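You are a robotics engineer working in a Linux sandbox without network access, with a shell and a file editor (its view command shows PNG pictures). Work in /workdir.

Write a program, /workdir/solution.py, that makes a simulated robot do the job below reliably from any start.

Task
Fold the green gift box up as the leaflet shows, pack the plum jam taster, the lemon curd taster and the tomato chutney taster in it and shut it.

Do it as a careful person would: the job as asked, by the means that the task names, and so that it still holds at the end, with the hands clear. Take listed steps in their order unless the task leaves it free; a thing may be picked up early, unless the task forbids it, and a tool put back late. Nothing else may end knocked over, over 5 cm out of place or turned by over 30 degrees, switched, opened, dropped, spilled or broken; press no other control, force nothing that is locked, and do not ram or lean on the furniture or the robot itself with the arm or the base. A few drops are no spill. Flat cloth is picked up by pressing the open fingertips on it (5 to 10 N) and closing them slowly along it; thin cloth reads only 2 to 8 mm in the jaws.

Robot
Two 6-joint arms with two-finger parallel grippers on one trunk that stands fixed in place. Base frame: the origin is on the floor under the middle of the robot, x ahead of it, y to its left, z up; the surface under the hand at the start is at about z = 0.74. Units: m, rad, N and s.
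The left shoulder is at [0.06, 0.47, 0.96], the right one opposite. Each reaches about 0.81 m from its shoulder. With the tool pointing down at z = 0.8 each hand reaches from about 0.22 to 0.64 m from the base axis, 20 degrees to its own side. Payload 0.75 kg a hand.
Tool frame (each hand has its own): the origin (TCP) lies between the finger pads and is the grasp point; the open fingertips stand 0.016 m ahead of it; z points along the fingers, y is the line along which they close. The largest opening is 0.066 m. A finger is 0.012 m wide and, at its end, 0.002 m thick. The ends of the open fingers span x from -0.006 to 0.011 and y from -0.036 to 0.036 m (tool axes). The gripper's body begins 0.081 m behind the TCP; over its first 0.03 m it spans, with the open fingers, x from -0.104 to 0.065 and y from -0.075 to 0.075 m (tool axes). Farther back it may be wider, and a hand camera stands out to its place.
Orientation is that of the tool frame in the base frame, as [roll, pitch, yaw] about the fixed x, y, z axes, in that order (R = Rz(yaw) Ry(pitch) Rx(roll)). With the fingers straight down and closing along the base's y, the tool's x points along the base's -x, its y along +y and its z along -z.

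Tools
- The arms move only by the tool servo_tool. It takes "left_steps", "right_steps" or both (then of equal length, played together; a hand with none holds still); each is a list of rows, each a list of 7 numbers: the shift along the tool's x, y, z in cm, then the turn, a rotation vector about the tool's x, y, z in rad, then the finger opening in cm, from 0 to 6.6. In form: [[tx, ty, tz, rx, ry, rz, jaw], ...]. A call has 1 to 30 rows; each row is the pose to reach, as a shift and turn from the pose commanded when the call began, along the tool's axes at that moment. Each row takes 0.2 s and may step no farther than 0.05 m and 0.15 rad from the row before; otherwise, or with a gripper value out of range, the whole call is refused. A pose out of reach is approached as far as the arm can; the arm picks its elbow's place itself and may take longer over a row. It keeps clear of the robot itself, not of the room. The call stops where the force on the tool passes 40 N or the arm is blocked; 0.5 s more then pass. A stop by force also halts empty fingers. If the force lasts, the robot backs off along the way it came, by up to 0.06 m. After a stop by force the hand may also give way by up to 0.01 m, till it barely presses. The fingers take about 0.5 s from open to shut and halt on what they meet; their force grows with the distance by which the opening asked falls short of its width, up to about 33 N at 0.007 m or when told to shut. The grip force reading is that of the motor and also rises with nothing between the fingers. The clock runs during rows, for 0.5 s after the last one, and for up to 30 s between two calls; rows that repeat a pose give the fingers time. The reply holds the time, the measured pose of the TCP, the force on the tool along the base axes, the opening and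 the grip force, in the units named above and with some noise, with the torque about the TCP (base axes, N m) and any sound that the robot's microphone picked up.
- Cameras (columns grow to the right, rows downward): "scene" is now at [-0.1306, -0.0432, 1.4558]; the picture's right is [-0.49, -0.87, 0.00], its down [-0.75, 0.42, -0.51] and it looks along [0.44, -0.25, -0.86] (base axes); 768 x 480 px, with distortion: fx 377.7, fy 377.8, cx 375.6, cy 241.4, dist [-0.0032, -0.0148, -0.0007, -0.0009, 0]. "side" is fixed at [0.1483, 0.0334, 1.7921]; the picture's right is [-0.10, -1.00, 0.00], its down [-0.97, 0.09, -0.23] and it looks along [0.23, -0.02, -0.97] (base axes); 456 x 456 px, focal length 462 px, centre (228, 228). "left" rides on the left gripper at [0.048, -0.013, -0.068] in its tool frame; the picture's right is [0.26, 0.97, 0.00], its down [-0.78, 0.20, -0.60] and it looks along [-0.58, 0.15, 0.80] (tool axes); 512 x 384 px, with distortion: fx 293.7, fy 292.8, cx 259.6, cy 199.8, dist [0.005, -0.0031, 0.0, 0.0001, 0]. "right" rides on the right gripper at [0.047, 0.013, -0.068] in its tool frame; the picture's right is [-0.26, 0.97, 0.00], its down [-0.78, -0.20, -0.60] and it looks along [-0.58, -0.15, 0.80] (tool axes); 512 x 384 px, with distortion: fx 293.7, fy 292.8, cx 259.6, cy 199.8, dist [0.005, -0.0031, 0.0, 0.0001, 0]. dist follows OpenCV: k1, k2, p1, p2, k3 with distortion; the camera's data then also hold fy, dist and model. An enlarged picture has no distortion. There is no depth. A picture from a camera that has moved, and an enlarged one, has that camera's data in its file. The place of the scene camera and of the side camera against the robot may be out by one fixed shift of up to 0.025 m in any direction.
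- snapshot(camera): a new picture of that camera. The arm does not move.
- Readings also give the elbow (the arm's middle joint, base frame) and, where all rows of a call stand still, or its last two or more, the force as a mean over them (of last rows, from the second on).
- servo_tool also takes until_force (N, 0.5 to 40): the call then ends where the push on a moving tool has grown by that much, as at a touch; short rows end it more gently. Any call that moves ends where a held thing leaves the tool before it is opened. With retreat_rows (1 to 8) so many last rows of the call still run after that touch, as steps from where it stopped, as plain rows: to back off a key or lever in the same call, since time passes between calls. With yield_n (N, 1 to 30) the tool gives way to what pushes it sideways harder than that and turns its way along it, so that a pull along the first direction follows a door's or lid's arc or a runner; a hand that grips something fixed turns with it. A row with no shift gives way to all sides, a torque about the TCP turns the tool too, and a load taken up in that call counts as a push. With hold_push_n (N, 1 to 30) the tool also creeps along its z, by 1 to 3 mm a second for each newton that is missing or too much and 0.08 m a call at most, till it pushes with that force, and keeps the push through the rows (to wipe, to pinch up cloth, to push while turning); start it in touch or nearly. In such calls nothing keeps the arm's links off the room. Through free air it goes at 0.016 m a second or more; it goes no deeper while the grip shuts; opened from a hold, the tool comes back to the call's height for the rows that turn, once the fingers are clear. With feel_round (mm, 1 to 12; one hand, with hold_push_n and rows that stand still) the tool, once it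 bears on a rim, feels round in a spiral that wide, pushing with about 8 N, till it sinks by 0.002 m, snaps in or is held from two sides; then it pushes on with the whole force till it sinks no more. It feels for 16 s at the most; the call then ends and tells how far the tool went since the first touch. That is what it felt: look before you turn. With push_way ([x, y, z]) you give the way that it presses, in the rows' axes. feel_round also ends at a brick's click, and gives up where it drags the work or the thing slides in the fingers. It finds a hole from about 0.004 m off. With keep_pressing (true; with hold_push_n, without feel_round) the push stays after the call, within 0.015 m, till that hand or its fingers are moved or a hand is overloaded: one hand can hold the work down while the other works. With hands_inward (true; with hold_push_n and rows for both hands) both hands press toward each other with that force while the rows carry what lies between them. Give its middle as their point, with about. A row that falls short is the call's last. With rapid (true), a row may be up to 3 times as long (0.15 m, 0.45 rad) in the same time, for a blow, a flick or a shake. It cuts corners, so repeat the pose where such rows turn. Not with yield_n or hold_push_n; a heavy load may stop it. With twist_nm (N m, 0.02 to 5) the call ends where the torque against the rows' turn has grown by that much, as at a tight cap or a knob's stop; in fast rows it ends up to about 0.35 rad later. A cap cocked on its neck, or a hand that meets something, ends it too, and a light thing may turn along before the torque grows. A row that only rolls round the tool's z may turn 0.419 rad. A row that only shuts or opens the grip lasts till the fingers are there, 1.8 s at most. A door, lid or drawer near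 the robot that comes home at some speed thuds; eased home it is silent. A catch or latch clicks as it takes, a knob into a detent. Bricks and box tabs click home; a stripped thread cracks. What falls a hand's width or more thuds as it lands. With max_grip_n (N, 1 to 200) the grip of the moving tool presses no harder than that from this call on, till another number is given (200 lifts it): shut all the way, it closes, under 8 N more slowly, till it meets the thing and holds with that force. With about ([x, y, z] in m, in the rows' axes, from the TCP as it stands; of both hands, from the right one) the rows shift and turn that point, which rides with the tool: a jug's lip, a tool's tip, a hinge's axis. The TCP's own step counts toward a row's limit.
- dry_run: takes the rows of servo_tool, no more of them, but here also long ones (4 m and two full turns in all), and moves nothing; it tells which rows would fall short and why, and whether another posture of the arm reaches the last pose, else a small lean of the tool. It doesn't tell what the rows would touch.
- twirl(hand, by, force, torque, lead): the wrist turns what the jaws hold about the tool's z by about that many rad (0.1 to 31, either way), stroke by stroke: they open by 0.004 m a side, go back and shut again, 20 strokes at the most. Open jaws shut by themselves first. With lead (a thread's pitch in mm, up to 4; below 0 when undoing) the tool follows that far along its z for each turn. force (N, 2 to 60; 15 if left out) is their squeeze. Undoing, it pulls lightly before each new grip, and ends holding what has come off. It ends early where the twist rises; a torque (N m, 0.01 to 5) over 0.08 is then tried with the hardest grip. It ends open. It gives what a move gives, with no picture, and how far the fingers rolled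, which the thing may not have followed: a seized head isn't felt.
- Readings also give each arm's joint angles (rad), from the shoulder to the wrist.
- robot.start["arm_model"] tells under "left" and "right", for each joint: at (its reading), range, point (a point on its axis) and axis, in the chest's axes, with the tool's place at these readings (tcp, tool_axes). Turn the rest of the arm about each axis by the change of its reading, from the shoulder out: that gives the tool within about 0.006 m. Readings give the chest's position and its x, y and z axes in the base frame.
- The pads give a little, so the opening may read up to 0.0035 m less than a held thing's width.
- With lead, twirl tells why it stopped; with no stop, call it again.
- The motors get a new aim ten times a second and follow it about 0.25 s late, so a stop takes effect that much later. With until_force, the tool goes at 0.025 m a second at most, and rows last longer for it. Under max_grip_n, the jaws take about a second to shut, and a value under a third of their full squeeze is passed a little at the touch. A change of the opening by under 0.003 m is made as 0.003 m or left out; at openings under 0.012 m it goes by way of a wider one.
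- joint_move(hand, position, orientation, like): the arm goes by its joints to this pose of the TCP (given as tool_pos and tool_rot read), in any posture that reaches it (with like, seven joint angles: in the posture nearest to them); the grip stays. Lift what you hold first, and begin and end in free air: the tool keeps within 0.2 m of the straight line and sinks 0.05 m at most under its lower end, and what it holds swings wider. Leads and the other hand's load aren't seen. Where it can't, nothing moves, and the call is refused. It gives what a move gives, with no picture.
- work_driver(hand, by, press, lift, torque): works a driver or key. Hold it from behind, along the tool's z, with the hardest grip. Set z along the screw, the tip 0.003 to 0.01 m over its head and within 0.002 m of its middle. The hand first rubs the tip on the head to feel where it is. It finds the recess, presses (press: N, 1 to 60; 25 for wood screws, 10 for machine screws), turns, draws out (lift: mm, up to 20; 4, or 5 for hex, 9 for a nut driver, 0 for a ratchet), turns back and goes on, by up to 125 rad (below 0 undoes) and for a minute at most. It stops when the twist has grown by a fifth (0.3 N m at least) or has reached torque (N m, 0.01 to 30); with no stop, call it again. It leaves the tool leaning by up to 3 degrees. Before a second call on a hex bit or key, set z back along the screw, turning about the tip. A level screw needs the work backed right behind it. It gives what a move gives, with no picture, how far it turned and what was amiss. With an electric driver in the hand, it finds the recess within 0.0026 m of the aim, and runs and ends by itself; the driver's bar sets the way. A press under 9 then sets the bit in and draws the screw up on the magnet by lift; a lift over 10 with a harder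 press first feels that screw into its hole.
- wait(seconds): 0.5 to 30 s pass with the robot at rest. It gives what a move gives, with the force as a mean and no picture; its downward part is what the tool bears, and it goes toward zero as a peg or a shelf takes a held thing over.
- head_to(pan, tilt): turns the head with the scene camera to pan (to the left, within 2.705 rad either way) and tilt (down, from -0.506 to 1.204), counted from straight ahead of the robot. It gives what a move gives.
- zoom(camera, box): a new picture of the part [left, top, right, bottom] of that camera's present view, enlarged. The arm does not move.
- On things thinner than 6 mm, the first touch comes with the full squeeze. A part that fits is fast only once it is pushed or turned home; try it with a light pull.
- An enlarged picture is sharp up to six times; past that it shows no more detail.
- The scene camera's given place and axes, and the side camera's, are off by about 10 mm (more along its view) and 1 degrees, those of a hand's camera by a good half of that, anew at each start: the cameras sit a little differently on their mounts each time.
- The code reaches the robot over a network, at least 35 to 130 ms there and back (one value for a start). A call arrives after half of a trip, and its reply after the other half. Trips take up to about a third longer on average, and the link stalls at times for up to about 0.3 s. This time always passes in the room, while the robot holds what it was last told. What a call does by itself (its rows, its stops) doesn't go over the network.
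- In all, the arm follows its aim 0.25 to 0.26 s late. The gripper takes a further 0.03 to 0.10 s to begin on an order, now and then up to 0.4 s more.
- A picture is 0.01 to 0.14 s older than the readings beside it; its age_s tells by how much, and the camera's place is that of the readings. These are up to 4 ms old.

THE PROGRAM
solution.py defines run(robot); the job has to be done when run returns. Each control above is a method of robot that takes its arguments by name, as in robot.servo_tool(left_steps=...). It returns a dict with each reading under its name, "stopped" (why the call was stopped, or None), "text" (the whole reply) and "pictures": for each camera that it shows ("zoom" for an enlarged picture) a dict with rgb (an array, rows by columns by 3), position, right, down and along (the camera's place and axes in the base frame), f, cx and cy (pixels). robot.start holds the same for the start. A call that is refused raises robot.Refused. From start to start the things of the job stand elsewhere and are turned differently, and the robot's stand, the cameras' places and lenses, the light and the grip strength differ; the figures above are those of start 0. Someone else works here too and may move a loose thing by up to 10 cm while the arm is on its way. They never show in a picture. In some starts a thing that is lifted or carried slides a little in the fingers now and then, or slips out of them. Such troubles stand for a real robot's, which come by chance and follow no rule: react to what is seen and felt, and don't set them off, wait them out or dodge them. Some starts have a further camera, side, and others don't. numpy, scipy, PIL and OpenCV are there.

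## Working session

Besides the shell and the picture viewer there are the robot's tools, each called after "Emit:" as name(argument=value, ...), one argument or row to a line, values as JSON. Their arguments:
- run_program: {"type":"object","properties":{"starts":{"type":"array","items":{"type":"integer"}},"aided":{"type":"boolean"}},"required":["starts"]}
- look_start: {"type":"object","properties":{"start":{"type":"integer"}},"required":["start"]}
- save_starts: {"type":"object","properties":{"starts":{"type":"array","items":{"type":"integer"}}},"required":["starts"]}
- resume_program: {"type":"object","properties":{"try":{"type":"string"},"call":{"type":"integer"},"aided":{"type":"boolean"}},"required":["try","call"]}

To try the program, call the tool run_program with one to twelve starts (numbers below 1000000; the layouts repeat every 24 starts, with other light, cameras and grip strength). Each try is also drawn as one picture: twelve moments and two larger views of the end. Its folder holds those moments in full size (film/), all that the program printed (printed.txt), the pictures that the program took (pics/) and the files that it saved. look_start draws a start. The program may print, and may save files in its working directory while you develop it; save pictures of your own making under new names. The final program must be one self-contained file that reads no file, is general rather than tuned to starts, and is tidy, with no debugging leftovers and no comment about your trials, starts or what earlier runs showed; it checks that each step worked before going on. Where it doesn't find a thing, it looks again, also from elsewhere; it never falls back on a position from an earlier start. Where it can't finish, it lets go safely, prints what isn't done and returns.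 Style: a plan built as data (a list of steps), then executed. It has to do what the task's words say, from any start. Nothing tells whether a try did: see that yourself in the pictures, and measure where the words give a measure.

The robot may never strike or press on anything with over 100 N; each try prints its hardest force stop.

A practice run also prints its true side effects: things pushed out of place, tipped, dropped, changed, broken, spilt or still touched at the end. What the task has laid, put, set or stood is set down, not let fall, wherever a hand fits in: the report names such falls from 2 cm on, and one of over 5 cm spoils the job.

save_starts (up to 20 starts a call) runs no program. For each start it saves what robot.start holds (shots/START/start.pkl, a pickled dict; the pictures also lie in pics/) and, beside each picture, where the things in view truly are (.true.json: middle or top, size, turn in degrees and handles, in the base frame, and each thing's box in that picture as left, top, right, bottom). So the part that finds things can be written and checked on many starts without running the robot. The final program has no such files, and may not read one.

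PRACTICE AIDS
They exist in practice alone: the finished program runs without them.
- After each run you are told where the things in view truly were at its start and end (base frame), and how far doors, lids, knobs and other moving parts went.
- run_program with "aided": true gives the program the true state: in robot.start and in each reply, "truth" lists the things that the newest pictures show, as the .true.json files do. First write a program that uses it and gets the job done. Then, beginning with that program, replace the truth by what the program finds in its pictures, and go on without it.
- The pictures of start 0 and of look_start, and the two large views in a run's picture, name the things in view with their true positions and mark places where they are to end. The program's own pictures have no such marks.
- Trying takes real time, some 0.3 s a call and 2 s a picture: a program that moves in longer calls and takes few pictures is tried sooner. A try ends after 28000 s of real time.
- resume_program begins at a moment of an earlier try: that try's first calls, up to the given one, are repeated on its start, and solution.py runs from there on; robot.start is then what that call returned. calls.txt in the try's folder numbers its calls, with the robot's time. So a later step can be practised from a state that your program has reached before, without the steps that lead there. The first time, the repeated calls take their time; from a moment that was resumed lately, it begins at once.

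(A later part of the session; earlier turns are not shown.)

```bash
cd /workdir && cat src/p1_base.py src/p2_vision.py src/p3_box.py
```

```text
import itertools
import re

import cv2
import numpy as np
from scipy.ndimage import map_coordinates
from scipy.sparse.csgraph import shortest_path
from scipy.spatial import cKDTree
from scipy.spatial.transform import Rotation

inv = np.linalg.inv
norm = np.linalg.norm
HANDS = ("left", "right")
TABLE = 740.0
MOUNT = (177.0, 833.0)  # x and z of the top front edge of the plate that bears the arms
LEAFLET = (560.0, 1080.0)  # x and z of the top front edge of the space that is left to the leaflet


class Failed(Exception):
    """A step could not be done."""


# ---------------------------------------------------------------- geometry (mm)

def sind(a):
    return np.sin(np.radians(a))


def cosd(a):
    return np.cos(np.radians(a))


def unit(v):
    v = np.asarray(v, float)
    return v / norm(v)


def spin(vector):
    """Rotation matrix of a rotation vector."""
    return cv2.Rodrigues(np.asarray(vector, float))[0]


def rotvec(R):
    return Rotation.from_matrix(R).as_rotvec()


def pose(R=np.eye(3), p=(0, 0, 0)):
    T = np.eye(4)
    T[:3, :3], T[:3, 3] = R, p
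    return T


def twist(x):
    return pose(spin(x[3:]), x[:3])


def flat_pose(x, y, yaw):
    """Pose on the table; yaw in degrees."""
    return pose(spin([0, 0, np.radians(yaw)]), (x, y, TABLE))


def yaw_of(T):
    return np.degrees(np.arctan2(T[1, 0], T[0, 0]))


def hinged(point, axis, degrees):
    """The motion that turns about a line."""
    R = spin(np.asarray(axis, float) * np.radians(degrees))
    return pose(R, point - R @ point)


def carry(T, points):
    return np.asarray(points, float) @ T[:3, :3].T + T[:3, 3]


def blend(A, B, t):
    return pose(A[:3, :3] @ spin(t * rotvec(A[:3, :3].T @ B[:3, :3])), (1 - t) * A[:3, 3] + t * B[:3, 3])


def apart(A, B):
    return norm(A[:3, 3] - B[:3, 3]), norm(rotvec(A[:3, :3].T @ B[:3, :3]))


def solve_robust(residual, start, prior, scale, rounds=3):
    """Gauss-Newton with Cauchy weights; prior is the spread of each unknown about zero."""
    x = np.array(start, float)
    for _ in range(rounds):
        r = residual(x)
        J = np.array([(residual(x + e * prior * 1e-3) - r) / 1e-3 for e in np.eye(len(x))]).T
        w = 1 / (1 + (r / scale) ** 2) / scale ** 2
        H = J.T @ (J * w[:, None]) + np.eye(len(x))
        x -= prior * np.linalg.solve(H, J.T @ (w * r) + x / prior)
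    return x, prior * np.sqrt(np.diag(inv(H)))


# ---------------------------------------------------------------- the arms

TIP = np.array([3.3, 0.0, 16.0])
JOINTS = [0, 1, 3, 4, 5, 6]
PARKED = np.array([-0.1, -0.35, 1.9, 0.0, 1.55, -0.1])
STIFFNESS = np.array([50.0, 265.0, 227.0, 20.0, 45.0, 10.0])


def hand_balls(T, jaw):
    """Centres and radii of balls that cover a hand."""
    half = jaw / 2
    balls = np.array([(x, side * y, z, r) for side in (1, -1) for x, y, z, r in (
        (3, half + 2, 10, 7), (0, half + 8, -18, 15), (0, half + 16, -55, 26), (0, 60, -78, 18))] + [
        (0, 0, -100, 42), (-83, 0, -98, 30), (52, 0, -80, 26), (0, 0, -160, 45)])
    return carry(T, balls[:, :3]), balls[:, 3]


def from_mount(points):
    """Distance of points from the plate that bears the arms."""
    ahead, above = points[..., 0] - MOUNT[0], points[..., 2] - MOUNT[1]
    return np.where((ahead > 0) & (above > 0), np.hypot(ahead, above), np.maximum(ahead, above))


class Arm:
    """Kinematics of one arm, with its calibration and a model of its soft, sticky joints."""

    def __init__(self, name, start):
        model = start["arm_model"][name]
        chest = np.array(start["chest position"])
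        self.name = name
        self.zero = np.array(model["at"])[JOINTS]
        self.limits = np.array(model["range"])[JOINTS]
        self.points = 1000 * (np.array(model["point"])[JOINTS] + chest)
        self.axes = np.array([unit(a) for a in np.array(model["axis"])[JOINTS]])
        self.home = pose(spin(rotvec(np.array(model["tool_axes"]).T)), 1000 * (model["tcp"] + chest))
        self.offset = np.zeros(6)
        self.droop = np.zeros(6)
        self.mount = np.eye(4)
        self.learnt = np.zeros((2, 6))
        self.read(start)
        self.jaw, self.commanded = self.width, self.read_pose
        self.resume()

    def chain(self, q):
        T, axes, points = np.eye(4), [], []
        for axis, point, angle in zip(self.axes, self.points, q - self.zero):
            axes.append(T[:3, :3] @ axis)
            points.append(T[:3, :3] @ point + T[:3, 3])
            R = spin(axis * angle)
            T = T @ pose(R, point - R @ point)
        return T @ self.home, np.array(axes), np.array(points)

    def weight(self, q):
        """Torque of the arm's own weight on each joint (N m)."""
        T, axes, p = self.chain(q)
        centres = np.array([p[0], 0.3 * p[1] + 0.7 * p[2], (p[2] + p[3]) / 2, (p[3] + p[4]) / 2,
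                            (p[4] + p[5]) / 2, carry(T, (-14, 0, -100))])
        force = 9.81e-3 * np.array([0, 0.79, 0.32, 0.41, 0.115, 0.7])
        lever = np.cumsum((centres * force[:, None])[::-1], 0)[::-1] - p * np.cumsum(force[::-1])[::-1, None]
        return lever[:, 0] * axes[:, 1] - lever[:, 1] * axes[:, 0]

    def balls(self, q):
        """Centres and radii of balls that cover the hand and the forearm."""
        T, _, points = self.chain(q + self.offset)
        centres, radii = hand_balls(T, self.width)
        return np.vstack([centres, np.linspace(points[4], points[2], 6)]), np.r_[radii, np.full(6, 40)]

    def inverse(self, T, q):
        """Joint angles near q that give the nominal pose T, or None."""
        q = np.array(q, float)
        for _ in range(60):
            F, axes, points = self.chain(q)
            error = np.r_[(T[:3, 3] - F[:3, 3]) / 300, rotvec(T[:3, :3] @ F[:3, :3].T)]
            if np.abs(error).max() < 2e-5:
                return q
            J = np.vstack([np.cross(axes, F[:3, 3] - points).T / 300, axes.T])
            step = np.linalg.solve(J.T @ J + 1e-5 * np.eye(6), J.T @ error)
            q += step * min(1, 0.3 / np.abs(step).max())
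        return None

    def bend(self, q):
        return self.offset + self.droop * self.weight(q)

    def true_pose(self, q):
        return self.chain(q + self.bend(q))[0]

    def reach(self, T, near):
        """Joint readings at which the tool truly is at T, or None."""
        q = self.inverse(T, near + self.offset)
        if q is None:
            return None
        q = q - self.bend(q - self.offset)
        inside = np.all(q > self.limits[:, 0] + 0.02) and np.all(q < self.limits[:, 1] - 0.02)
        return q if inside else None

    def postures(self, T):
        """Both sets of joint angles, wrist flipped or not, that give the pose T."""
        wrist = carry(T, (0, 0, -200)) - self.points[0]
        for roll, turn in itertools.product((0.0, -1.2, 1.2), (0.0, -2.0, 2.0)):
            seed = np.array([self.zero[0], 0.4, 1.0, roll, 1.0, turn])
            now = self.chain(seed)[2][4] - self.points[0]
            seed[0] += np.arctan2(wrist[1], wrist[0]) - np.arctan2(now[1], now[0])
            q = self.inverse(T, seed)
            if q is not None and 0 < q[2] < np.pi:
                flipped = q * (1, 1, 1, 1, -1, 1) + (0, 0, 0, np.pi, 0, np.pi)
                return [(angles + np.pi) % (2 * np.pi) - np.pi for angles in (q, flipped)]
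        return []

    def posture(self, path):
        """Joint readings at the path's first pose from which all of it is easiest, or None."""
        best = (-np.inf, None)
        for q in self.postures(path[0]):
            track = [self.reach(path[0], q)]
            for A, B in zip(path, path[1:]):
                for t in np.linspace(0, 1, 2 + int(apart(A, B)[1] / 0.08))[1:]:
                    track.append(None if track[-1] is None else self.reach(blend(A, B, t), track[-1]))
            if track[-1] is not None:
                room = min((track - self.limits[:, 0]).min(), (self.limits[:, 1] - track).min(), 0.3)
                score = room - 0.01 * np.abs(track[0] - self.q).sum()
                best = max(best, (score, track[0]), key=lambda option: option[0])
        return best[1]

    def read(self, reply):
        key = self.name + "_"
        self.read_pose = pose(Rotation.from_euler("xyz", reply[key + "tool_rot"]).as_matrix(),
                              1000 * np.array(reply[key + "tool_pos"]))
        self.q = np.array(reply[key + "joint angles"])[JOINTS]
        F, axes, points = self.chain(self.q)
        J = np.vstack([np.cross(axes, F[:3, 3] - points).T / 0.3, axes.T / 1e-3, np.eye(6) / 5e-4])
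        error = np.r_[(self.read_pose[:3, 3] - F[:3, 3]) / 0.3,
                      rotvec(self.read_pose[:3, :3] @ F[:3, :3].T) / 1e-3, np.zeros(6)]
        self.q = self.q + np.linalg.lstsq(J, error, rcond=None)[0]
        self.pose = self.true_pose(self.q)
        self.width = 1000 * reply[key + "width"]
        self.force = np.array(reply.get(key + "mean force", reply[key + "force"]))

    def resume(self):
        """Take the present place as the one that is wanted."""
        self.want, self.goal = self.q.copy(), self.pose
        self.slip, self.push = np.zeros(6), np.zeros(3)

    def lead(self, q, slip, push):
        """How far the joints' aims must lie beyond q to get there and to press with push (N)."""
        T, axes, points = self.chain(q)
        pressing = np.cross(axes, carry(T, TIP) - points) @ push / 1000
        weight = self.weight(q)
        sag = -np.array([0, 2.7, 3.1, 8, 8, 0]) * 1e-3 * weight
        load = np.abs(weight - pressing)
        friction = 1e-3 * (np.array([4.5, 1.0, 1.0, 3.0, 2.0, 4.5]) + np.array([1.5, 1.6, 2.3, 3, 3, 0]) * load)
        learnt = self.learnt[0] * (1 - slip) / 2 + self.learnt[1] * (1 + slip) / 2
        return sag + friction * slip + learnt + pressing / STIFFNESS

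    def stiffness(self):
        """Force on the fingertips for each mm that they give way."""
        T, axes, points = self.chain(self.q)
        levers = np.cross(axes, carry(T, TIP) - points)
        return 1000 * inv(levers.T @ (levers / STIFFNESS[:, None]))

    def learn(self, before):
        """Refine the friction model from a move through free air."""
        moved = (np.abs(self.slip) > 0.95) & ((self.q - before) * self.slip > -1e-3)
        for j in np.flatnonzero(moved):
            side = int(self.slip[j] > 0)
            self.learnt[side, j] = np.clip(self.learnt[side, j] + 0.7 * (self.want[j] - self.q[j]), -0.012, 0.012)


# ---------------------------------------------------------------- pictures

class View:
    """A picture with its camera; given is the camera's pose as the robot tells it."""

    def __init__(self, picture):
        self.rgb, self.hand = picture["rgb"], None
        axes = np.c_[picture["right"], picture["down"], picture["along"]]
        self.given = pose(spin(rotvec(axes)), 1000 * np.array(picture["position"]))
        self.pose = self.given
        self.focal = np.array([picture["f"], picture.get("fy", picture["f"])])
        self.centre = np.array([picture["cx"], picture["cy"]])
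        self.dist = picture.get("dist")
        self.smooth = smooth = cv2.GaussianBlur(self.rgb.astype(np.float32), (0, 0), 0.8)
        self.green = (smooth[..., 1] - smooth[..., 0]) / (smooth.sum(-1) + 40)
        self.bright = smooth.max(-1)

    def pixels(self, points):
        """Where points, given in the camera's axes, show."""
        xy = points[..., :2] / np.maximum(points[..., 2:], 1.0)
        if self.dist is not None:
            k1, k2, p1, p2, _ = self.dist
            x, y = xy[..., 0], xy[..., 1]
            r2 = np.minimum(x * x + y * y, 2)
            gain = 1 + k1 * r2 + k2 * r2 * r2
            xy = np.stack([x * gain + 2 * p1 * x * y + p2 * (r2 + 2 * x * x),
                           y * gain + p1 * (r2 + 2 * y * y) + 2 * p2 * x * y], -1)
        return self.centre + self.focal * xy

    def project(self, points):
        return self.pixels(carry(inv(self.pose), points))

    def on_level(self, pixels, z):
        """The points at height z that show at these pixels."""
        xy = (np.asarray(pixels, float) - self.centre) / self.focal
        for _ in range(3):
            xy = xy + (pixels - self.pixels(np.insert(xy, 2, 1, -1))) / self.focal
        rays = np.insert(xy, 2, 1, -1) @ self.pose[:3, :3].T
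        return self.pose[:3, 3] + rays * (z - self.pose[2, 3]) / rays[..., 2:]

    def normals(self, points, along, outward):
        """Pixels of edge points (camera axes) and the edges' outward normals in the picture."""
        at = self.pixels(points)
        tangent = self.pixels(points + 0.1 * along) - at
        normal = np.c_[tangent[:, 1], -tangent[:, 0]] / (norm(tangent, axis=1)[:, None] + 1e-9)
        side = np.sum(normal * (self.pixels(points + 0.1 * outward) - at), 1)
        return at, normal * np.where(side < 0, -1, 1)[:, None]


def find_edges(channel, at, normal, reach, rate):
    """Search along each normal for the step that rate() likes best; gives its pixel and its score."""
    steps = np.arange(-reach - 3, reach + 3.1, 0.5)
    line = at[:, None] + steps[None, :, None] * normal[:, None]
    profile = map_coordinates(channel, [line[..., 1], line[..., 0]], order=1, cval=np.nan)
    inside, outside = profile[:, :-12], profile[:, 12:]
    score = np.nan_to_num(rate(inside, outside, profile[:, 8:-4] - profile[:, 4:-8]))
    score = score * np.exp(-0.5 * (steps[6:-6] / reach) ** 2)
    rows, best = np.arange(len(at)), score.argmax(1)
    window = profile[rows[:, None], best[:, None] + np.arange(13)]
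    share = (window - window[:, -1:]) / (window[:, :1] - window[:, -1:] + 1e-9)
    shift = np.nan_to_num(steps[best] - 0.25 + 0.5 * np.clip(share, 0, 1).sum(1))
    return at + shift[:, None] * normal, score[rows, best]


def card_to_wood(inside, outside, step):
    return -step / 0.02 * ((inside > 0.03) & (outside < -0.045))


def finger_to_light(inside, outside, step):
    return step / (inside + outside + 10) / 0.08 * ((inside < 60) & (outside > 1.5 * inside + 15))


def finger_edges(width):
    """Points on the fingertips' outline as a hand's camera sees it, with directions along and outward."""
    points, along, outward = [], [], []
    for side in (1, -1):
        outer = np.array([8.15, side * (width / 2 + 2.15), 16])
        inner = np.array([8.15, side * width / 2, 16])
        back = np.array([-1.6, side * width / 2, 16])
        for a, b, out, n in ((outer, outer + 34 * np.array([0.21, side * 0.42, -1]), (1, 0, 0.3), 14),
                             (inner, back, (0, -side, 0.3), 8),
                             (back, back + 34 * np.array([-0.35, side * 0.09, -1]), (-1, -side, 0), 14)):
            for t in np.linspace(0.12, 0.88, n):
                points.append(a + t * (b - a))
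                along.append(unit(b - a))
                outward.append(out)
    return np.array(points), np.array(along), np.array(outward, float)


def fit_mount(views):
    """The true pose of a hand's camera in its tool frame, from the outline of its own fingers."""
    nominal = inv(inv(views[0].read_pose) @ views[0].given)
    models = [finger_edges(view.width) for view in views]
    prior, x = np.array([3.5, 3.5, 7, 0.007, 0.007, 0.007]), np.zeros(6)
    for reach in (45, 30, 20, 10, 6, 4, 3):
        M, seen = twist(x) @ nominal, []
        for view, (points, along, outward) in zip(views, models):
            at, normal = view.normals(carry(M, points), along @ M[:3, :3].T, outward @ M[:3, :3].T)
            found, score = find_edges(view.bright, at, normal, reach, finger_to_light)
            seen.append((view, points[score > 1], found[score > 1], normal[score > 1]))

        def residual(x):
            M = twist(x) @ nominal
            return np.concatenate([np.sum((v.pixels(carry(M, p)) - f) * n, 1) for v, p, f, n in seen])

        x, _ = solve_robust(residual, x, prior, max(0.7, reach / 4), 2)
    if np.sum(np.abs(residual(x)) < 0.7) < 30 * len(views):
        raise Failed("the fingers do not show clearly in the hand's camera")
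    return inv(twist(x) @ nominal)


# ---------------------------------------------------------------- the box

CARD = 3.0
JAR_WIDTH, JAR_HEIGHT = 43.0, 38.0
LEFT, RIGHT = 1, -1


class Panel:
    """A piece of the blank, in the flat blank's frame: u toward the lid, v to the left, z up."""

    def __init__(self, parent, point, axis, outline):
        self.parent, self.axis = parent, np.array(axis, float)
        self.point = np.array([*point, CARD / 2])
        outline = np.array(outline, float)
        after = np.roll(outline, -1, 0)
        area = np.sum(outline[:, 0] * after[:, 1] - outline[:, 1] * after[:, 0])
        self.outline = outline if area > 0 else outline[::-1]


def both_sides(half):
    return half + [(u, -v) for u, v in half[::-1]]


def make_panels():
    panels = {
        "floor": Panel(None, (0, 0), (0, 0, 0), both_sides([(-56.5, 93.2), (56.5, 93.2)])),
        "front": Panel("floor", (-56.5, 0), (0, 1, 0), both_sides(
            [(-110.7, 2.5), (-113.5, 7.2), (-120.5, 10), (-120.5, 90), (-56.5, 90)])),
        "back": Panel("floor", (56.5, 0), (0, -1, 0), both_sides([(56.5, 90), (121.6, 90)])),
        "lid": Panel("back", (121.6, 0), (0, -1, 0), both_sides([(121.6, 82.2), (230.7, 82.2)])),
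        "flap": Panel("lid", (230.7, 0), (0, -1, 0), both_sides(
            [(230.7, 77), (267.7, 77), (276, 75.3), (283.3, 70.6), (288, 63.4), (289.7, 55)])),
    }
    for side, name in ((LEFT, "left "), (RIGHT, "right ")):
        def add(key, parent, v, outline):
            panels[name + key] = Panel(parent, (0, side * v), (side, 0, 0), [(a, side * b) for a, b in outline])

        add("front ear", "front", 90, [(-118.5, 90), (-116.5, 117), (-102, 141.5), (-63.5, 141.5), (-60, 138), (-60, 90)])
        add("back ear", "back", 90, [(119.5, 90), (117.5, 117), (103, 141.5), (63.5, 141.5), (60, 138), (60, 90)])
        add("outer", "floor", 93.2, [(-57.5, 93.2), (-57.5, 158.3), (57.5, 158.3), (57.5, 93.2)])
        add("top", name + "outer", 158.3, [(-53.5, 158.3), (-53.5, 165.1), (53.5, 165.1), (53.5, 158.3)])
        add("inner", name + "top", 165.1, [(-53.5, 165.1), (-51.3, 226.7), (51.3, 226.7), (53.5, 165.1)])
        add("wing", "lid", 82.2, [(124, 82.2), (125, 90), (129, 100), (136, 110), (146, 120), (159, 130),
                                  (170, 137.5), (204.5, 137.5), (224.5, 82.2)])
    return panels


PANELS = make_panels()


def frame(name, angles):
    """Where a panel has gone from its place in the flat blank, with the creases at these angles."""
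    panel = PANELS[name]
    if panel.parent is None:
        return np.eye(4)
    return frame(panel.parent, angles) @ hinged(panel.point, panel.axis, angles.get(name, 0.0))


def within(outline, points):
    """Which points lie in a polygon."""
    a, b = outline, np.roll(outline, -1, 0)
    u, v = points[:, :1], points[:, 1:2]
    crossed = ((a[:, 1] > v) != (b[:, 1] > v)) & (
        u < a[:, 0] + (v - a[:, 1]) * (b[:, 0] - a[:, 0]) / (b[:, 1] - a[:, 1] + 1e-12))
    return crossed.sum(1) % 2 == 1


def rim_points(panel, step=4.0):
    """Points round a panel with the rim's direction and outward normal."""
    points, along = [], []
    for a, b in zip(panel.outline, np.roll(panel.outline, -1, 0)):
        count = int(round(norm(b - a) / step))
        for t in (np.arange(count) + 0.5) / max(count, 1):
            points.append([*(a + t * (b - a)), CARD])
            along.append([*unit(b - a), 0])
    along = np.array(along)
    return np.array(points), along, np.cross(along, (0, 0, 1))


def blank_rim():
    """The part of the flat blank's rim that has bare table beside it."""
    points, along, outward = (np.vstack(part) for part in zip(*map(rim_points, PANELS.values())))
    covered = np.any([within(panel.outline, points + d * outward) for panel in PANELS.values() for d in (1, 4, 8)], 0)
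    tabs = (np.abs(points[:, 1]) > 226) & (np.abs(np.abs(points[:, 0]) - 29) < 14)
    keep = ~covered & ~tabs
    return points[keep], along[keep], outward[keep]


BLANK_RIM = blank_rim()


def face_points(panel, step):
    """A grid of points in a panel's middle plane."""
    low, high = panel.outline.min(0), panel.outline.max(0)
    axes = [np.linspace(a + 1, b - 1, 2 + int((b - a) / step)) for a, b in zip(low, high)]
    grid = np.stack(np.meshgrid(*axes, CARD / 2), -1).reshape(-1, 3)
    return grid[within(panel.outline, grid)]


def fit_blank(view, T, reaches=(40, 30, 20, 12, 8, 5, 3, 3)):
    """Refine T, the flat blank's pose in the camera's axes; also gives the rim points that were found."""
    points, along, outward = BLANK_RIM
    depth = norm(T[:3, 3])
    x, prior = np.zeros(6), np.array([15, 15, 15, 0.04, 0.04, 0.04])
    for reach in reaches:
        M = twist(x) @ T
        in_camera = carry(M, points)
        at, normal = view.normals(in_camera, along @ M[:3, :3].T, outward @ M[:3, :3].T)
        found, score = find_edges(view.green, at, normal, reach, card_to_wood)
        good = (score > 1) & (in_camera[:, 2] > 0.1 * depth)
        seen = points[good], found[good], normal[good]

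        def residual(x):
            return np.sum((view.pixels(carry(twist(x) @ T, seen[0])) - seen[1]) * seen[2], 1)

        x, _ = solve_robust(residual, x, prior, max(0.7, reach / 3))
    close = np.abs(residual(x)) < 1.2
    return twist(x) @ T, tuple(part[close] for part in seen)


def calibrate(arms, views, blanks):
    """Fit the arms' joint errors, the scene camera's error and the blank's places to pictures of the flat blank."""
    spread = np.r_[[0.015] * 6, 1e-6, 0.0007, 0.002, 0.006, 0.006, 0.01]
    prior = np.r_[spread, spread, [15] * 3, [0.02] * 3, np.tile([50, 50, 1.0, 0.1], len(blanks))]

    def unpack(x):
        places = [B @ twist([*e[:3], 0, 0, e[3]]) for B, e in zip(blanks, x[30:].reshape(-1, 4))]
        return dict(zip(HANDS, x[:24].reshape(2, 2, 6))), twist(x[24:30]), places

    def residual(x):
        errors, scene_error, places = unpack(x)
        parts = []
        for place, view in ((place, view) for place, own in zip(places, views) for view in own):
            if view.hand:
                arm, (offset, droop) = arms[view.hand], errors[view.hand]
                camera = arm.chain(view.q + offset + droop * view.load)[0] @ arm.mount
            else:
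                camera = view.given @ scene_error
            points, found, normal = view.rim
            parts.append(np.sum((view.pixels(carry(inv(camera) @ place, points)) - found) * normal, 1) / 6)
        return np.concatenate(parts)

    x = np.zeros(len(prior))
    for scale in (10, 3, 1, 0.5):
        x, _ = solve_robust(residual, x, prior, scale)
    if 6 * np.median(np.abs(residual(x))) > 1.2:
        raise Failed("the pictures of the blank disagree")
    errors, scene_error, places = unpack(x)
    for hand, (offset, droop) in errors.items():
        arms[hand].offset, arms[hand].droop = offset, droop
    return scene_error, places[-1]
```

```bash
cd /workdir && cat src/p4_rig.py src/p5_find.py
```

```text
# ---------------------------------------------------------------- moving and looking

def hand_pose(tip, pointing, closing, finger=0.0):
    """Tool pose with the fingertips' middle at tip; with finger, the point that far along closing is at tip."""
    z = unit(pointing)
    y = unit(closing - z * np.dot(closing, z))
    R = np.c_[np.cross(y, z), y, z]
    return pose(R, tip - R @ (TIP + (0, finger, 0)))


def tip_of(T, finger=0.0):
    return carry(T, TIP + (0, finger, 0))


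class Rig:
    """The robot with calibrated arms; poses are true poses in the base frame."""

    def __init__(self, robot):
        self.robot = robot
        self.arms = {name: Arm(name, robot.start) for name in HANDS}
        self.scene = View(robot.start["pictures"]["scene"])
        self.scene_error = np.eye(4)
        self.reply = robot.start
        self.obstacle = np.zeros((1, 3))
        self.clicks = 0

    def note(self, reply):
        self.reply = reply
        self.clicks += "".join(re.findall(r"heard:.*", reply["text"])).count("click")
        for arm in self.arms.values():
            arm.read(reply)
        return reply

    def look(self, hand):
        arm = self.arms[hand]
        view = View(self.robot.snapshot(camera=hand)["pictures"][hand])
        view.hand, view.q, view.load = hand, arm.q, arm.weight(arm.q)
        view.width, view.read_pose = arm.width, arm.read_pose
        view.pose = arm.pose @ arm.mount
        return view

    def look_around(self):
        self.scene = View(self.robot.snapshot(camera="scene")["pictures"]["scene"])
        self.scene.pose = self.scene.given @ self.scene_error
        return self.scene

    def look_at(self, points, margin=12):
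        """An enlarged picture of the scene camera that holds these points, with a margin in its pixels."""
        height, width = self.scene.rgb.shape[:2]
        pixels = self.scene.project(points)
        low, high = pixels.min(0) - margin, pixels.max(0) + margin
        half = max((high - low)[0] / width, (high - low)[1] / height, 1 / 6) * np.array([width, height]) / 2
        half = np.minimum(half, (width / 2, height / 2))
        middle = np.clip((low + high) / 2, half, (width, height) - half)
        box = [float(c) for c in (*(middle - half), *(middle + half))]
        view = View(self.robot.zoom(camera="scene", box=box)["pictures"]["zoom"])
        view.pose = view.given @ self.scene_error
        return view

    def turn_head(self, point):
        offset = np.asarray(point) - (-120, 0, 1460)
        self.note(self.robot.head_to(pan=float(np.arctan2(offset[1], offset[0])),
                                     tilt=float(min(1.2, np.arctan2(-offset[2], norm(offset[:2]))))))
        return self.look_around()

    def balls(self):
        """Centres and radii of balls that cover both arms."""
        return [np.concatenate(part) for part in zip(*(arm.balls(arm.q) for arm in self.arms.values()))]

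    def command(self, hand, T, like):
        """Set the arm's aim to the nominal pose T by its joints, whatever its aim was before."""
        self.note(self.robot.joint_move(
            hand=hand, position=list(T[:3, 3] / 1000), like=list(np.insert(like, 2, 0.0)),
            orientation=list(Rotation.from_matrix(T[:3, :3]).as_euler("xyz"))))
        self.arms[hand].commanded = self.arms[hand].read_pose if self.reply["stopped"] else T

    def swing(self, hand, q):
        """Go to these joint angles by the joints."""
        self.command(hand, self.arms[hand].chain(q)[0], q)
        self.arms[hand].resume()

    def relax(self, hand):
        """Stay in place without pressing on anything."""
        arm = self.arms[hand]
        self.swing(hand, arm.q + arm.lead(arm.q, 0, np.zeros(3)))

    def swing_costs(self, hand, stops):
        """For each pair of joint poses, the way's length plus a charge for coming near anything."""
        arm, other = self.arms[hand], self.arms[HANDS[hand == "left"]]
        things, (others, sizes) = cKDTree(self.obstacle), other.balls(other.q)
        costs = np.zeros((len(stops), len(stops)))
        for (i, a), (j, b) in itertools.combinations(enumerate(stops), 2):
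            length = np.abs((b - a) * (1, 1, 1, 0.5, 0.5, 0.3)).max()
            way = [arm.balls(q) for q in np.linspace(a, b, 4 + int(length / 0.06))]
            centres, radii = np.array([balls[0] for balls in way]), way[0][1]
            x, z = centres[..., 0], centres[..., 2]
            room = np.min([things.query(centres)[0], z - TABLE - 40,
                           from_mount(centres), np.maximum(LEAFLET[0] - x, z - LEAFLET[1]),
                           (norm(centres[:, :, None] - others, axis=-1) - sizes).min(-1)], 0)
            near = np.maximum(0, 45 - (room - radii).min(1)) / 20
            costs[i, j] = costs[j, i] = 0.4 + length + 0.3 * np.sum(near[1:-1] ** 3)
        return costs

    def go_round(self, hand, goal):
        """Go to these joint angles by the way that keeps clear of the box, the room and the other arm."""
        arm = self.arms[hand]
        if np.abs(arm.q - goal).max() < 0.03:
            return
        stops = [arm.q, goal]
        for q in (arm.q, goal):
            stops += [q + (0, -0.5, 0, 0, 0, 0), q + (0, -0.5, 0.5, 0, 0, 0),
                      np.r_[q[0], PARKED[1:3], q[3:]], np.r_[PARKED[:3], q[3:]]]
        stops = np.clip(stops, arm.limits[:, 0] + 0.02, arm.limits[:, 1] - 0.02)
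        costs, here = self.swing_costs(hand, stops), 0
        while here != 1:
            step = shortest_path(costs, indices=1, return_predecessors=True)[1][here]
            if step < 0:
                raise Failed(f"the {hand} arm finds no free way")
            try:
                self.swing(hand, stops[step])
                here = step
            except self.robot.Refused:
                costs[here, step] = costs[step, here] = 0

    def park(self, hand):
        self.go_round(hand, PARKED)

    def travel(self, hand, path):
        """Go through free air to the first of these poses, in the posture that suits them all."""
        q = self.arms[hand].posture(path)
        if q is None:
            raise Failed(f"the {hand} hand can't reach {np.round(tip_of(path[-1]))}")
        self.go_round(hand, q)

    def rows_to(self, hand, last, target, count):
        """Rows of (pose, joint angles, opening, push) from the last one to an Aim; None if a joint would jump."""
        T0, q, jaw, push = last
        rows = []
        for t in np.arange(1, count + 1) / count:
            T = blend(T0, target.pose, t)
            before, q = q, self.arms[hand].reach(T, q)
            if q is None or np.abs(q - before).max() > 0.3:
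                return None
            rows.append((T, q, jaw if target.jaw is None else jaw + t * (target.jaw - jaw), push + t * (target.push - push)))
        return rows

    def plan_rows(self, paths, pace):
        """Cut the hands' paths into rows, more of them where a wrist has to turn fast."""
        rows = {hand: [(arm.goal, arm.want, arm.jaw, arm.push)] for hand, arm in self.arms.items() if hand in paths}
        for aims in zip(*paths.values()):
            gaps = [(*apart(rows[hand][-1][0], aim.pose), norm(aim.push - rows[hand][-1][3])) for hand, aim in zip(paths, aims)]
            count = int(np.ceil(max(max(d / pace, a / min(0.1, pace / 100), f / 4, 0.01) for d, a, f in gaps) - 1e-6))
            for finer in (1, 2, 4, 8):
                more = [self.rows_to(hand, rows[hand][-1], aim, finer * count) for hand, aim in zip(paths, aims)]
                if all(more):
                    break
            else:
                raise Failed(f"a hand can't get to {np.round(tip_of(aims[more.index(None)].pose))}")
            for hand, new in zip(paths, more):
                rows[hand] += new
        return {hand: own[1:] for hand, own in rows.items()}

    def short_rows(self, orders):
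        """The hands' rows of (commanded pose, opening), with more rows wherever a step would be too long."""
        last = [self.arms[hand].commanded for hand in orders]
        finer = {hand: [] for hand in orders}
        for rows in zip(*orders.values()):
            gaps = [apart(before, T) for before, (T, _) in zip(last, rows)]
            count = 1 + int(max(max(d / 48, a / 0.135) for d, a in gaps))
            for hand, before, (T, jaw) in zip(orders, last, rows):
                finer[hand] += [(blend(before, T, (i + 1) / count), jaw) for i in range(count)]
            last = [T for T, _ in rows]
        return finer

    def send(self, orders, holding):
        """Give the hands their rows; card that slides out of the jaws doesn't end them."""
        while any(orders.values()):
            orders, steps = self.short_rows(orders), {}
            for hand, rows in orders.items():
                shifts = [(inv(self.arms[hand].commanded) @ T, jaw) for T, jaw in rows[:30]]
                steps[hand + "_steps"] = [[*(T[:3, 3] / 10), *rotvec(T[:3, :3]), jaw / 10] for T, jaw in shifts]
            stopped = self.note(self.robot.servo_tool(**steps))["stopped"]
            slid = re.search(r"row (\d+).*held thing left", stopped or "")
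            for hand, arm in self.arms.items():
                if stopped and hand not in orders:
                    self.command(hand, arm.commanded, arm.q)
            if stopped and (holding or not slid):
                for hand in orders:
                    self.relax(hand)
                raise Failed(f"a move was {stopped}")
            for hand, rows in orders.items():
                if slid:
                    del rows[:int(slid[1]) - 1]
                    self.command(hand, rows[0][0], self.arms[hand].q)
                else:
                    self.arms[hand].commanded = rows[:30][-1][0]
                    del rows[:30]

    def move(self, paths, pace=30.0, free=False, ease=0.001, holding=False):
        """Play the hands' paths (lists of Aim) together; pace is in mm a row."""
        orders, before = {hand: [] for hand in paths}, {hand: self.arms[hand].q for hand in paths}
        for hand, rows in self.plan_rows(paths, pace).items():
            arm = self.arms[hand]
            for arm.goal, q, arm.jaw, arm.push in rows:
                arm.slip = np.clip(arm.slip + (q - arm.want) / ease, -1, 1)
                arm.want = q
                orders[hand].append((arm.chain(q + arm.lead(q, arm.slip, arm.push))[0], arm.jaw))
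        self.send(orders, holding)
        for hand in paths if free else ():
            self.arms[hand].learn(before[hand])

    def miss(self, hand):
        arm = self.arms[hand]
        return tip_of(arm.pose) - tip_of(arm.goal)

    def settle(self, hands, tolerance=1.0, tries=3):
        """Correct free hands till they are where they were sent."""
        for _ in range(tries):
            off = [hand for hand in hands if norm(self.miss(hand)) > tolerance]
            if not off:
                return
            for hand in off:
                arm = self.arms[hand]
                error = arm.want - arm.q
                arm.slip = np.where(np.abs(error) > 0.001, np.sign(error), 0.8 * arm.slip)
            self.move({hand: [Aim(self.arms[hand].goal)] for hand in off}, free=True)

    def follow(self, paths, pace, limit, ways=1, tolerance=2.0):
        """Play paths against a load: where a hand trails, it adds up to limit (N) till it has caught up."""
        loads = {hand: np.zeros(3) for hand in paths}
        for aims in zip(*paths.values()):
            for _ in range(4):
                self.move({hand: [Aim(aim.pose, aim.jaw, aim.push + loads[hand])]
                           for hand, aim in zip(paths, aims)}, pace)
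                misses = {hand: ways * self.miss(hand) for hand in paths}
                for hand, miss in misses.items():
                    load = loads[hand] - 0.8 * ways * (self.arms[hand].stiffness() @ miss)
                    loads[hand] = load * min(1, limit / norm(load))
                if max(map(norm, misses.values())) < tolerance:
                    break


class Aim:
    """A pose to reach, with the opening (mm) and the force to press with (N, base axes)."""

    def __init__(self, pose, jaw=None, push=(0, 0, 0)):
        self.pose, self.jaw, self.push = pose, jaw, np.array(push, float)


# ---------------------------------------------------------------- finding things

class Chart:
    """The level z as a view shows it, seen from straight above."""

    def __init__(self, view, z, low, high, step):
        self.low, self.step = np.array(low, float), step
        x, y = np.meshgrid(np.arange(low[0], high[0], step), np.arange(low[1], high[1], step))
        self.points = np.stack([x, y, np.full_like(x, z)], -1)
        self.pixels = view.project(self.points).astype(np.float32)

    def sample(self, image):
        return cv2.remap(image.astype(np.float32), self.pixels[..., 0], self.pixels[..., 1], cv2.INTER_LINEAR)


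def find_blank(view):
    """Rough pose of the flat blank, or None."""
    chart = Chart(view, TABLE + CARD, (-200, -650), (1000, 850), 5.0)
    lit = view.bright > 50
    evidence = chart.sample(1.0 * (lit & (view.green > 0.03)) - (lit & (view.green < -0.045)))
    half, best = 64, (0, None)
    for yaw in np.arange(-180, 180, 3.0):
        shape = np.zeros((2 * half + 1, 2 * half + 1), np.uint8)
        for panel in PANELS.values():
            corners = panel.outline @ flat_pose(0, 0, yaw)[:2, :2].T / chart.step + half
            cv2.fillPoly(shape, [np.int32(16 * corners)], 1, shift=4)
        pattern = 2.0 * shape - cv2.dilate(shape, np.ones((9, 9), np.uint8))
        _, score, _, corner = cv2.minMaxLoc(cv2.matchTemplate(evidence, pattern.astype(np.float32), cv2.TM_CCORR))
        if score / shape.sum() > best[0]:
            best = score / shape.sum(), flat_pose(*(chart.low + chart.step * (np.array(corner) + half)), yaw)
    return best[1] if best[0] > 0.5 else None


def find_clutter(view):
    """Points of the table that the leaflet or the tray covers: both are paler than the wood."""
    chart = Chart(view, TABLE, (230, -450), (800, 600), 4.0)
    warmth = chart.sample((view.smooth[..., 0] - view.smooth[..., 2]) / (view.smooth.sum(-1) + 40))
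    bright, green = chart.sample(view.bright), chart.sample(view.green)
    wood = (green < -0.06) & (bright > 60)
    pale = (warmth < 0.55 * np.median(warmth[wood])) & (green < 0.02) & (bright > 0.75 * np.median(bright[wood]))
    card = cv2.dilate(np.uint8(green > 0.04), np.ones((3, 3), np.uint8))
    pale = cv2.morphologyEx(np.uint8(pale & (card == 0)), cv2.MORPH_OPEN, np.ones((2, 2), np.uint8))
    points = chart.points[pale > 0]
    return points[(points[:, 0] > 500) | (points[:, 1] < 60)]


def cut_edges(panel):
    """The points of a panel's rim that lie on a cut and not on a crease, with their directions."""
    points, along, outward = rim_points(panel)
    cut = ~np.any([within(other.outline, points + 0.4 * outward) for other in PANELS.values()], 0)
    return points[cut] - (0, 0, CARD / 2), along[cut], outward[cut]


CUTS = {name: cut_edges(panel) for name, panel in PANELS.items()}


def silhouette(view, faces):
    image = np.zeros(view.green.shape, np.uint8)
    for corners in faces:
        cv2.fillPoly(image, [np.int32(16 * view.project(corners))], 1, shift=4)
    return image


class Box:
    """The box's pose on the table and the angles of its creases."""

    def __init__(self, pose, angles=None):
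        self.pose, self.angles = pose, dict.fromkeys(PANELS, 0.0) | (angles or {})

    def changed(self, shift=(0, 0, 0), angles=None):
        """A copy, shifted by (u, v, degrees) and with some creases at other angles."""
        return Box(self.pose @ twist([*shift[:2], 0, 0, 0, np.radians(shift[2])]), self.angles | (angles or {}))

    def frames(self):
        frames = {None: self.pose}
        for name, panel in PANELS.items():
            frames[name] = frames[panel.parent] @ hinged(panel.point, panel.axis, self.angles[name])
        return [frames[name] for name in PANELS]

    def points(self):
        return np.vstack([carry(F, face_points(panel, 10)) for F, panel in zip(self.frames(), PANELS.values())])

    def cuts(self):
        """Middle, direction, outward normal and thickness direction of each piece of cut edge."""
        parts = [(carry(F, points), along @ F[:3, :3].T, outward @ F[:3, :3].T, np.tile(F[:3, 2], (len(points), 1)))
                 for F, (points, along, outward) in zip(self.frames(), CUTS.values())]
        return [np.vstack(part) for part in zip(*parts)]

    def hides(self, eye, points):
        """Which points lie behind a panel, seen from eye."""
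        hidden = np.zeros(len(points), bool)
        for F, panel in zip(self.frames(), PANELS.values()):
            E, P = (carry(inv(F), p) - (0, 0, CARD / 2) for p in (eye, points))
            behind = np.flatnonzero(P[:, 2] * np.sign(E[2]) < -0.5)
            hidden[behind] |= within(panel.outline, E + (P[behind] - E) * E[2] / (E[2] - P[behind, 2:]))
        return hidden

    def faces(self):
        """The corners of both faces of each panel."""
        return [carry(F, np.insert(panel.outline, 2, z, 1))
                for F, panel in zip(self.frames(), PANELS.values()) for z in (0, CARD)]

    def drawn(self, view):
        """1 where the view should show green card, 0 on cut edges and elsewhere."""
        image = silhouette(view, self.faces())
        middle, along, outward, across = self.cuts()
        eye = view.pose[:3, 3]
        shown = np.sum(outward * (eye - middle), 1) > 0.2 * norm(eye - middle, axis=1)
        shown[shown] = ~self.hides(eye, middle[shown])
        corners = [(middle + a * along + b * across)[shown] for a, b in ((-2, -1.2), (2, -1.2), (2, 1.2), (-2, 1.2))]
        for quad in np.int32(16 * view.project(np.stack(corners, 1))):
            cv2.fillConvexPoly(image, quad, 0, shift=4)
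        return image


class Sighting:
    """A view of the box; balls (centres, radii) cover what stands in front of it."""

    def __init__(self, view, balls=((), ())):
        self.view = view
        self.clear = clear = np.ones(view.green.shape, np.uint8)
        for centre, radius in zip(*balls):
            centre = carry(inv(view.pose), centre)
            cv2.circle(clear, np.int32(view.pixels(centre)), int(radius * view.focal[0] / max(centre[2], 1)), 0, -1)
        green, brown = view.green > 0.04, view.green < -0.045
        self.evidence = (green.astype(np.float32) - (brown | (clear & ~green & (view.bright > 110)).astype(bool)))
        self.evidence *= view.bright > 12

    def score(self, box):
        return cv2.sumElems(self.evidence * box.drawn(self.view))[0]

    def slide(self, box, steps):
        """Shift and turn the box while that makes it cover more green."""
        best = self.score(box)
        for step in steps:
            for _ in range(12):
                tried = [box.changed(step * way * (1, 1, 0.4)) for way in np.vstack([np.eye(3), -np.eye(3)])]
                scores = [self.score(other) for other in tried]
                if max(scores) <= best:
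                    break
                best, box = max(scores), tried[np.argmax(scores)]
        return box

    def search(self, box, count=3):
        """The likeliest places for the box round about, one for each of the best turns."""
        faces, places = Box(np.eye(4), box.angles).faces()[::2], []

        def score(other):
            return cv2.sumElems(self.evidence * silhouette(self.view, [carry(other.pose, face) for face in faces]))[0]

        for turn in range(-60, 61, 15):
            shifts = itertools.product(range(-140, 141, 35), range(-175, 176, 35), [turn])
            places.append(max(map(box.changed, shifts), key=score))
        return sorted(places, key=score)[-count:]

    def scan(self, box, name):
        """Try one crease at all angles; without evidence it keeps the one it has."""
        angles = np.arange(-9.0, 126, 3)
        scores = [self.score(box.changed(angles={name: angle})) - 1.5 * abs(angle - box.angles[name]) for angle in angles]
        return box.changed(angles={name: angles[np.argmax(scores)]})

    def refine(self, box):
        """Fit pose and angles to the edges of the green faces; also gives the share of those in sight that fit."""
        view, camera = self.view, inv(self.view.pose)
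        prior, x = np.r_[10, 10, 4, np.full(len(PANELS), 2.0)], np.zeros(3 + len(PANELS))

        def model(x):
            return box.changed(x[:3], {name: box.angles[name] + change for name, change in zip(PANELS, x[3:])})

        for reach in (6, 4, 3):
            middle, along, outward, across = model(x).cuts()
            lift = CARD / 2 * np.sign(np.sum(across * (view.pose[:3, 3] - middle), 1))[:, None]
            at, normal = view.normals(carry(camera, middle + lift * across), *(d @ camera[:3, :3].T for d in (along, outward)))
            image = model(x).drawn(view)
            inside, outside = (map_coordinates(image, (at + d * normal).T[::-1], order=0) for d in (-2.5, 2))
            found, score = find_edges(view.green, at, normal, reach, card_to_wood)
            shown = (inside > outside) & ~model(x).hides(view.pose[:3, 3], middle)
            good = shown & (score > 1)

            def residual(x):
                middle, _, _, across = model(x).cuts()
                return np.sum((view.project(middle + lift * across) - found) * normal, 1)[good] / 3

            x, _ = solve_robust(residual, x, prior, reach / 9, 2)
        unhidden = shown & (map_coordinates(self.clear, at.T[::-1], order=0) > 0)
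        return model(x), np.sum(np.abs(residual(x)) < 0.5) / (np.sum(unhidden | good) + 10)

    def fit(self, box, doubtful):
        for steps in ((32, 16, 8, 4, 2), (2, 1)):
            box = self.slide(box, steps)
            for name in doubtful:
                box = self.scan(box, name)
        return self.refine(box)


# The label on each jar's lid: its warmth and redness, and the weights of brightness, warmth and redness
# by which it stands out from the gold round it
LABELS = {"plum jam": ((0.23, 0.24), (0, 0, 2.8)),
          "lemon curd": ((0.38, -0.27), (2.0, 0, -2.2)),
          "tomato chutney": ((0.54, 0.23), (0, 0.8, 2.3))}
SHADES = np.float32([(1 / 3, 1 / 3, 1 / 3), (0.5, 0, -0.5), (0.5, -1, 0.5)])


def find_jar(view, name, low, high, foot):
    """Where between low and high the jar stands on the level foot, or None."""
    chart = Chart(view, foot + JAR_HEIGHT, low, high, 1.0)
    shades = np.log(chart.sample(view.smooth) + 15) @ SHADES.T
    hue, weights = map(np.float32, LABELS[name])
    y, x = np.mgrid[-20:21, -20:21]
    radius, sector = np.hypot(x, y), np.floor(np.arctan2(y, x) * 3 / np.pi) % 6
    label, gold = (8 < radius) & (radius < 13.2), (14.8 < radius) & (radius < 19)

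    def mean(image, part):
        return cv2.filter2D(image, -1, np.float32(part / part.sum()))

    likeness = shades @ weights
    steps = np.array([mean(likeness, label & (sector == i)) - mean(likeness, gold & (sector == i)) for i in range(6)])
    score = steps.mean(0) - steps.std(0) - norm((mean(shades[..., 1:], label) - hue) / (0.27, 0.4), axis=-1) ** 2
    if score.max() < 0.1:
        return None
    near = norm(chart.points - chart.points.reshape(-1, 3)[score.argmax()], axis=-1) < 5
    peak = np.maximum(steps.mean(0)[near] - 0.85 * steps.mean(0)[near].max(), 0)
    return peak @ chart.points[near] / peak.sum() - (0, 0, JAR_HEIGHT)
```

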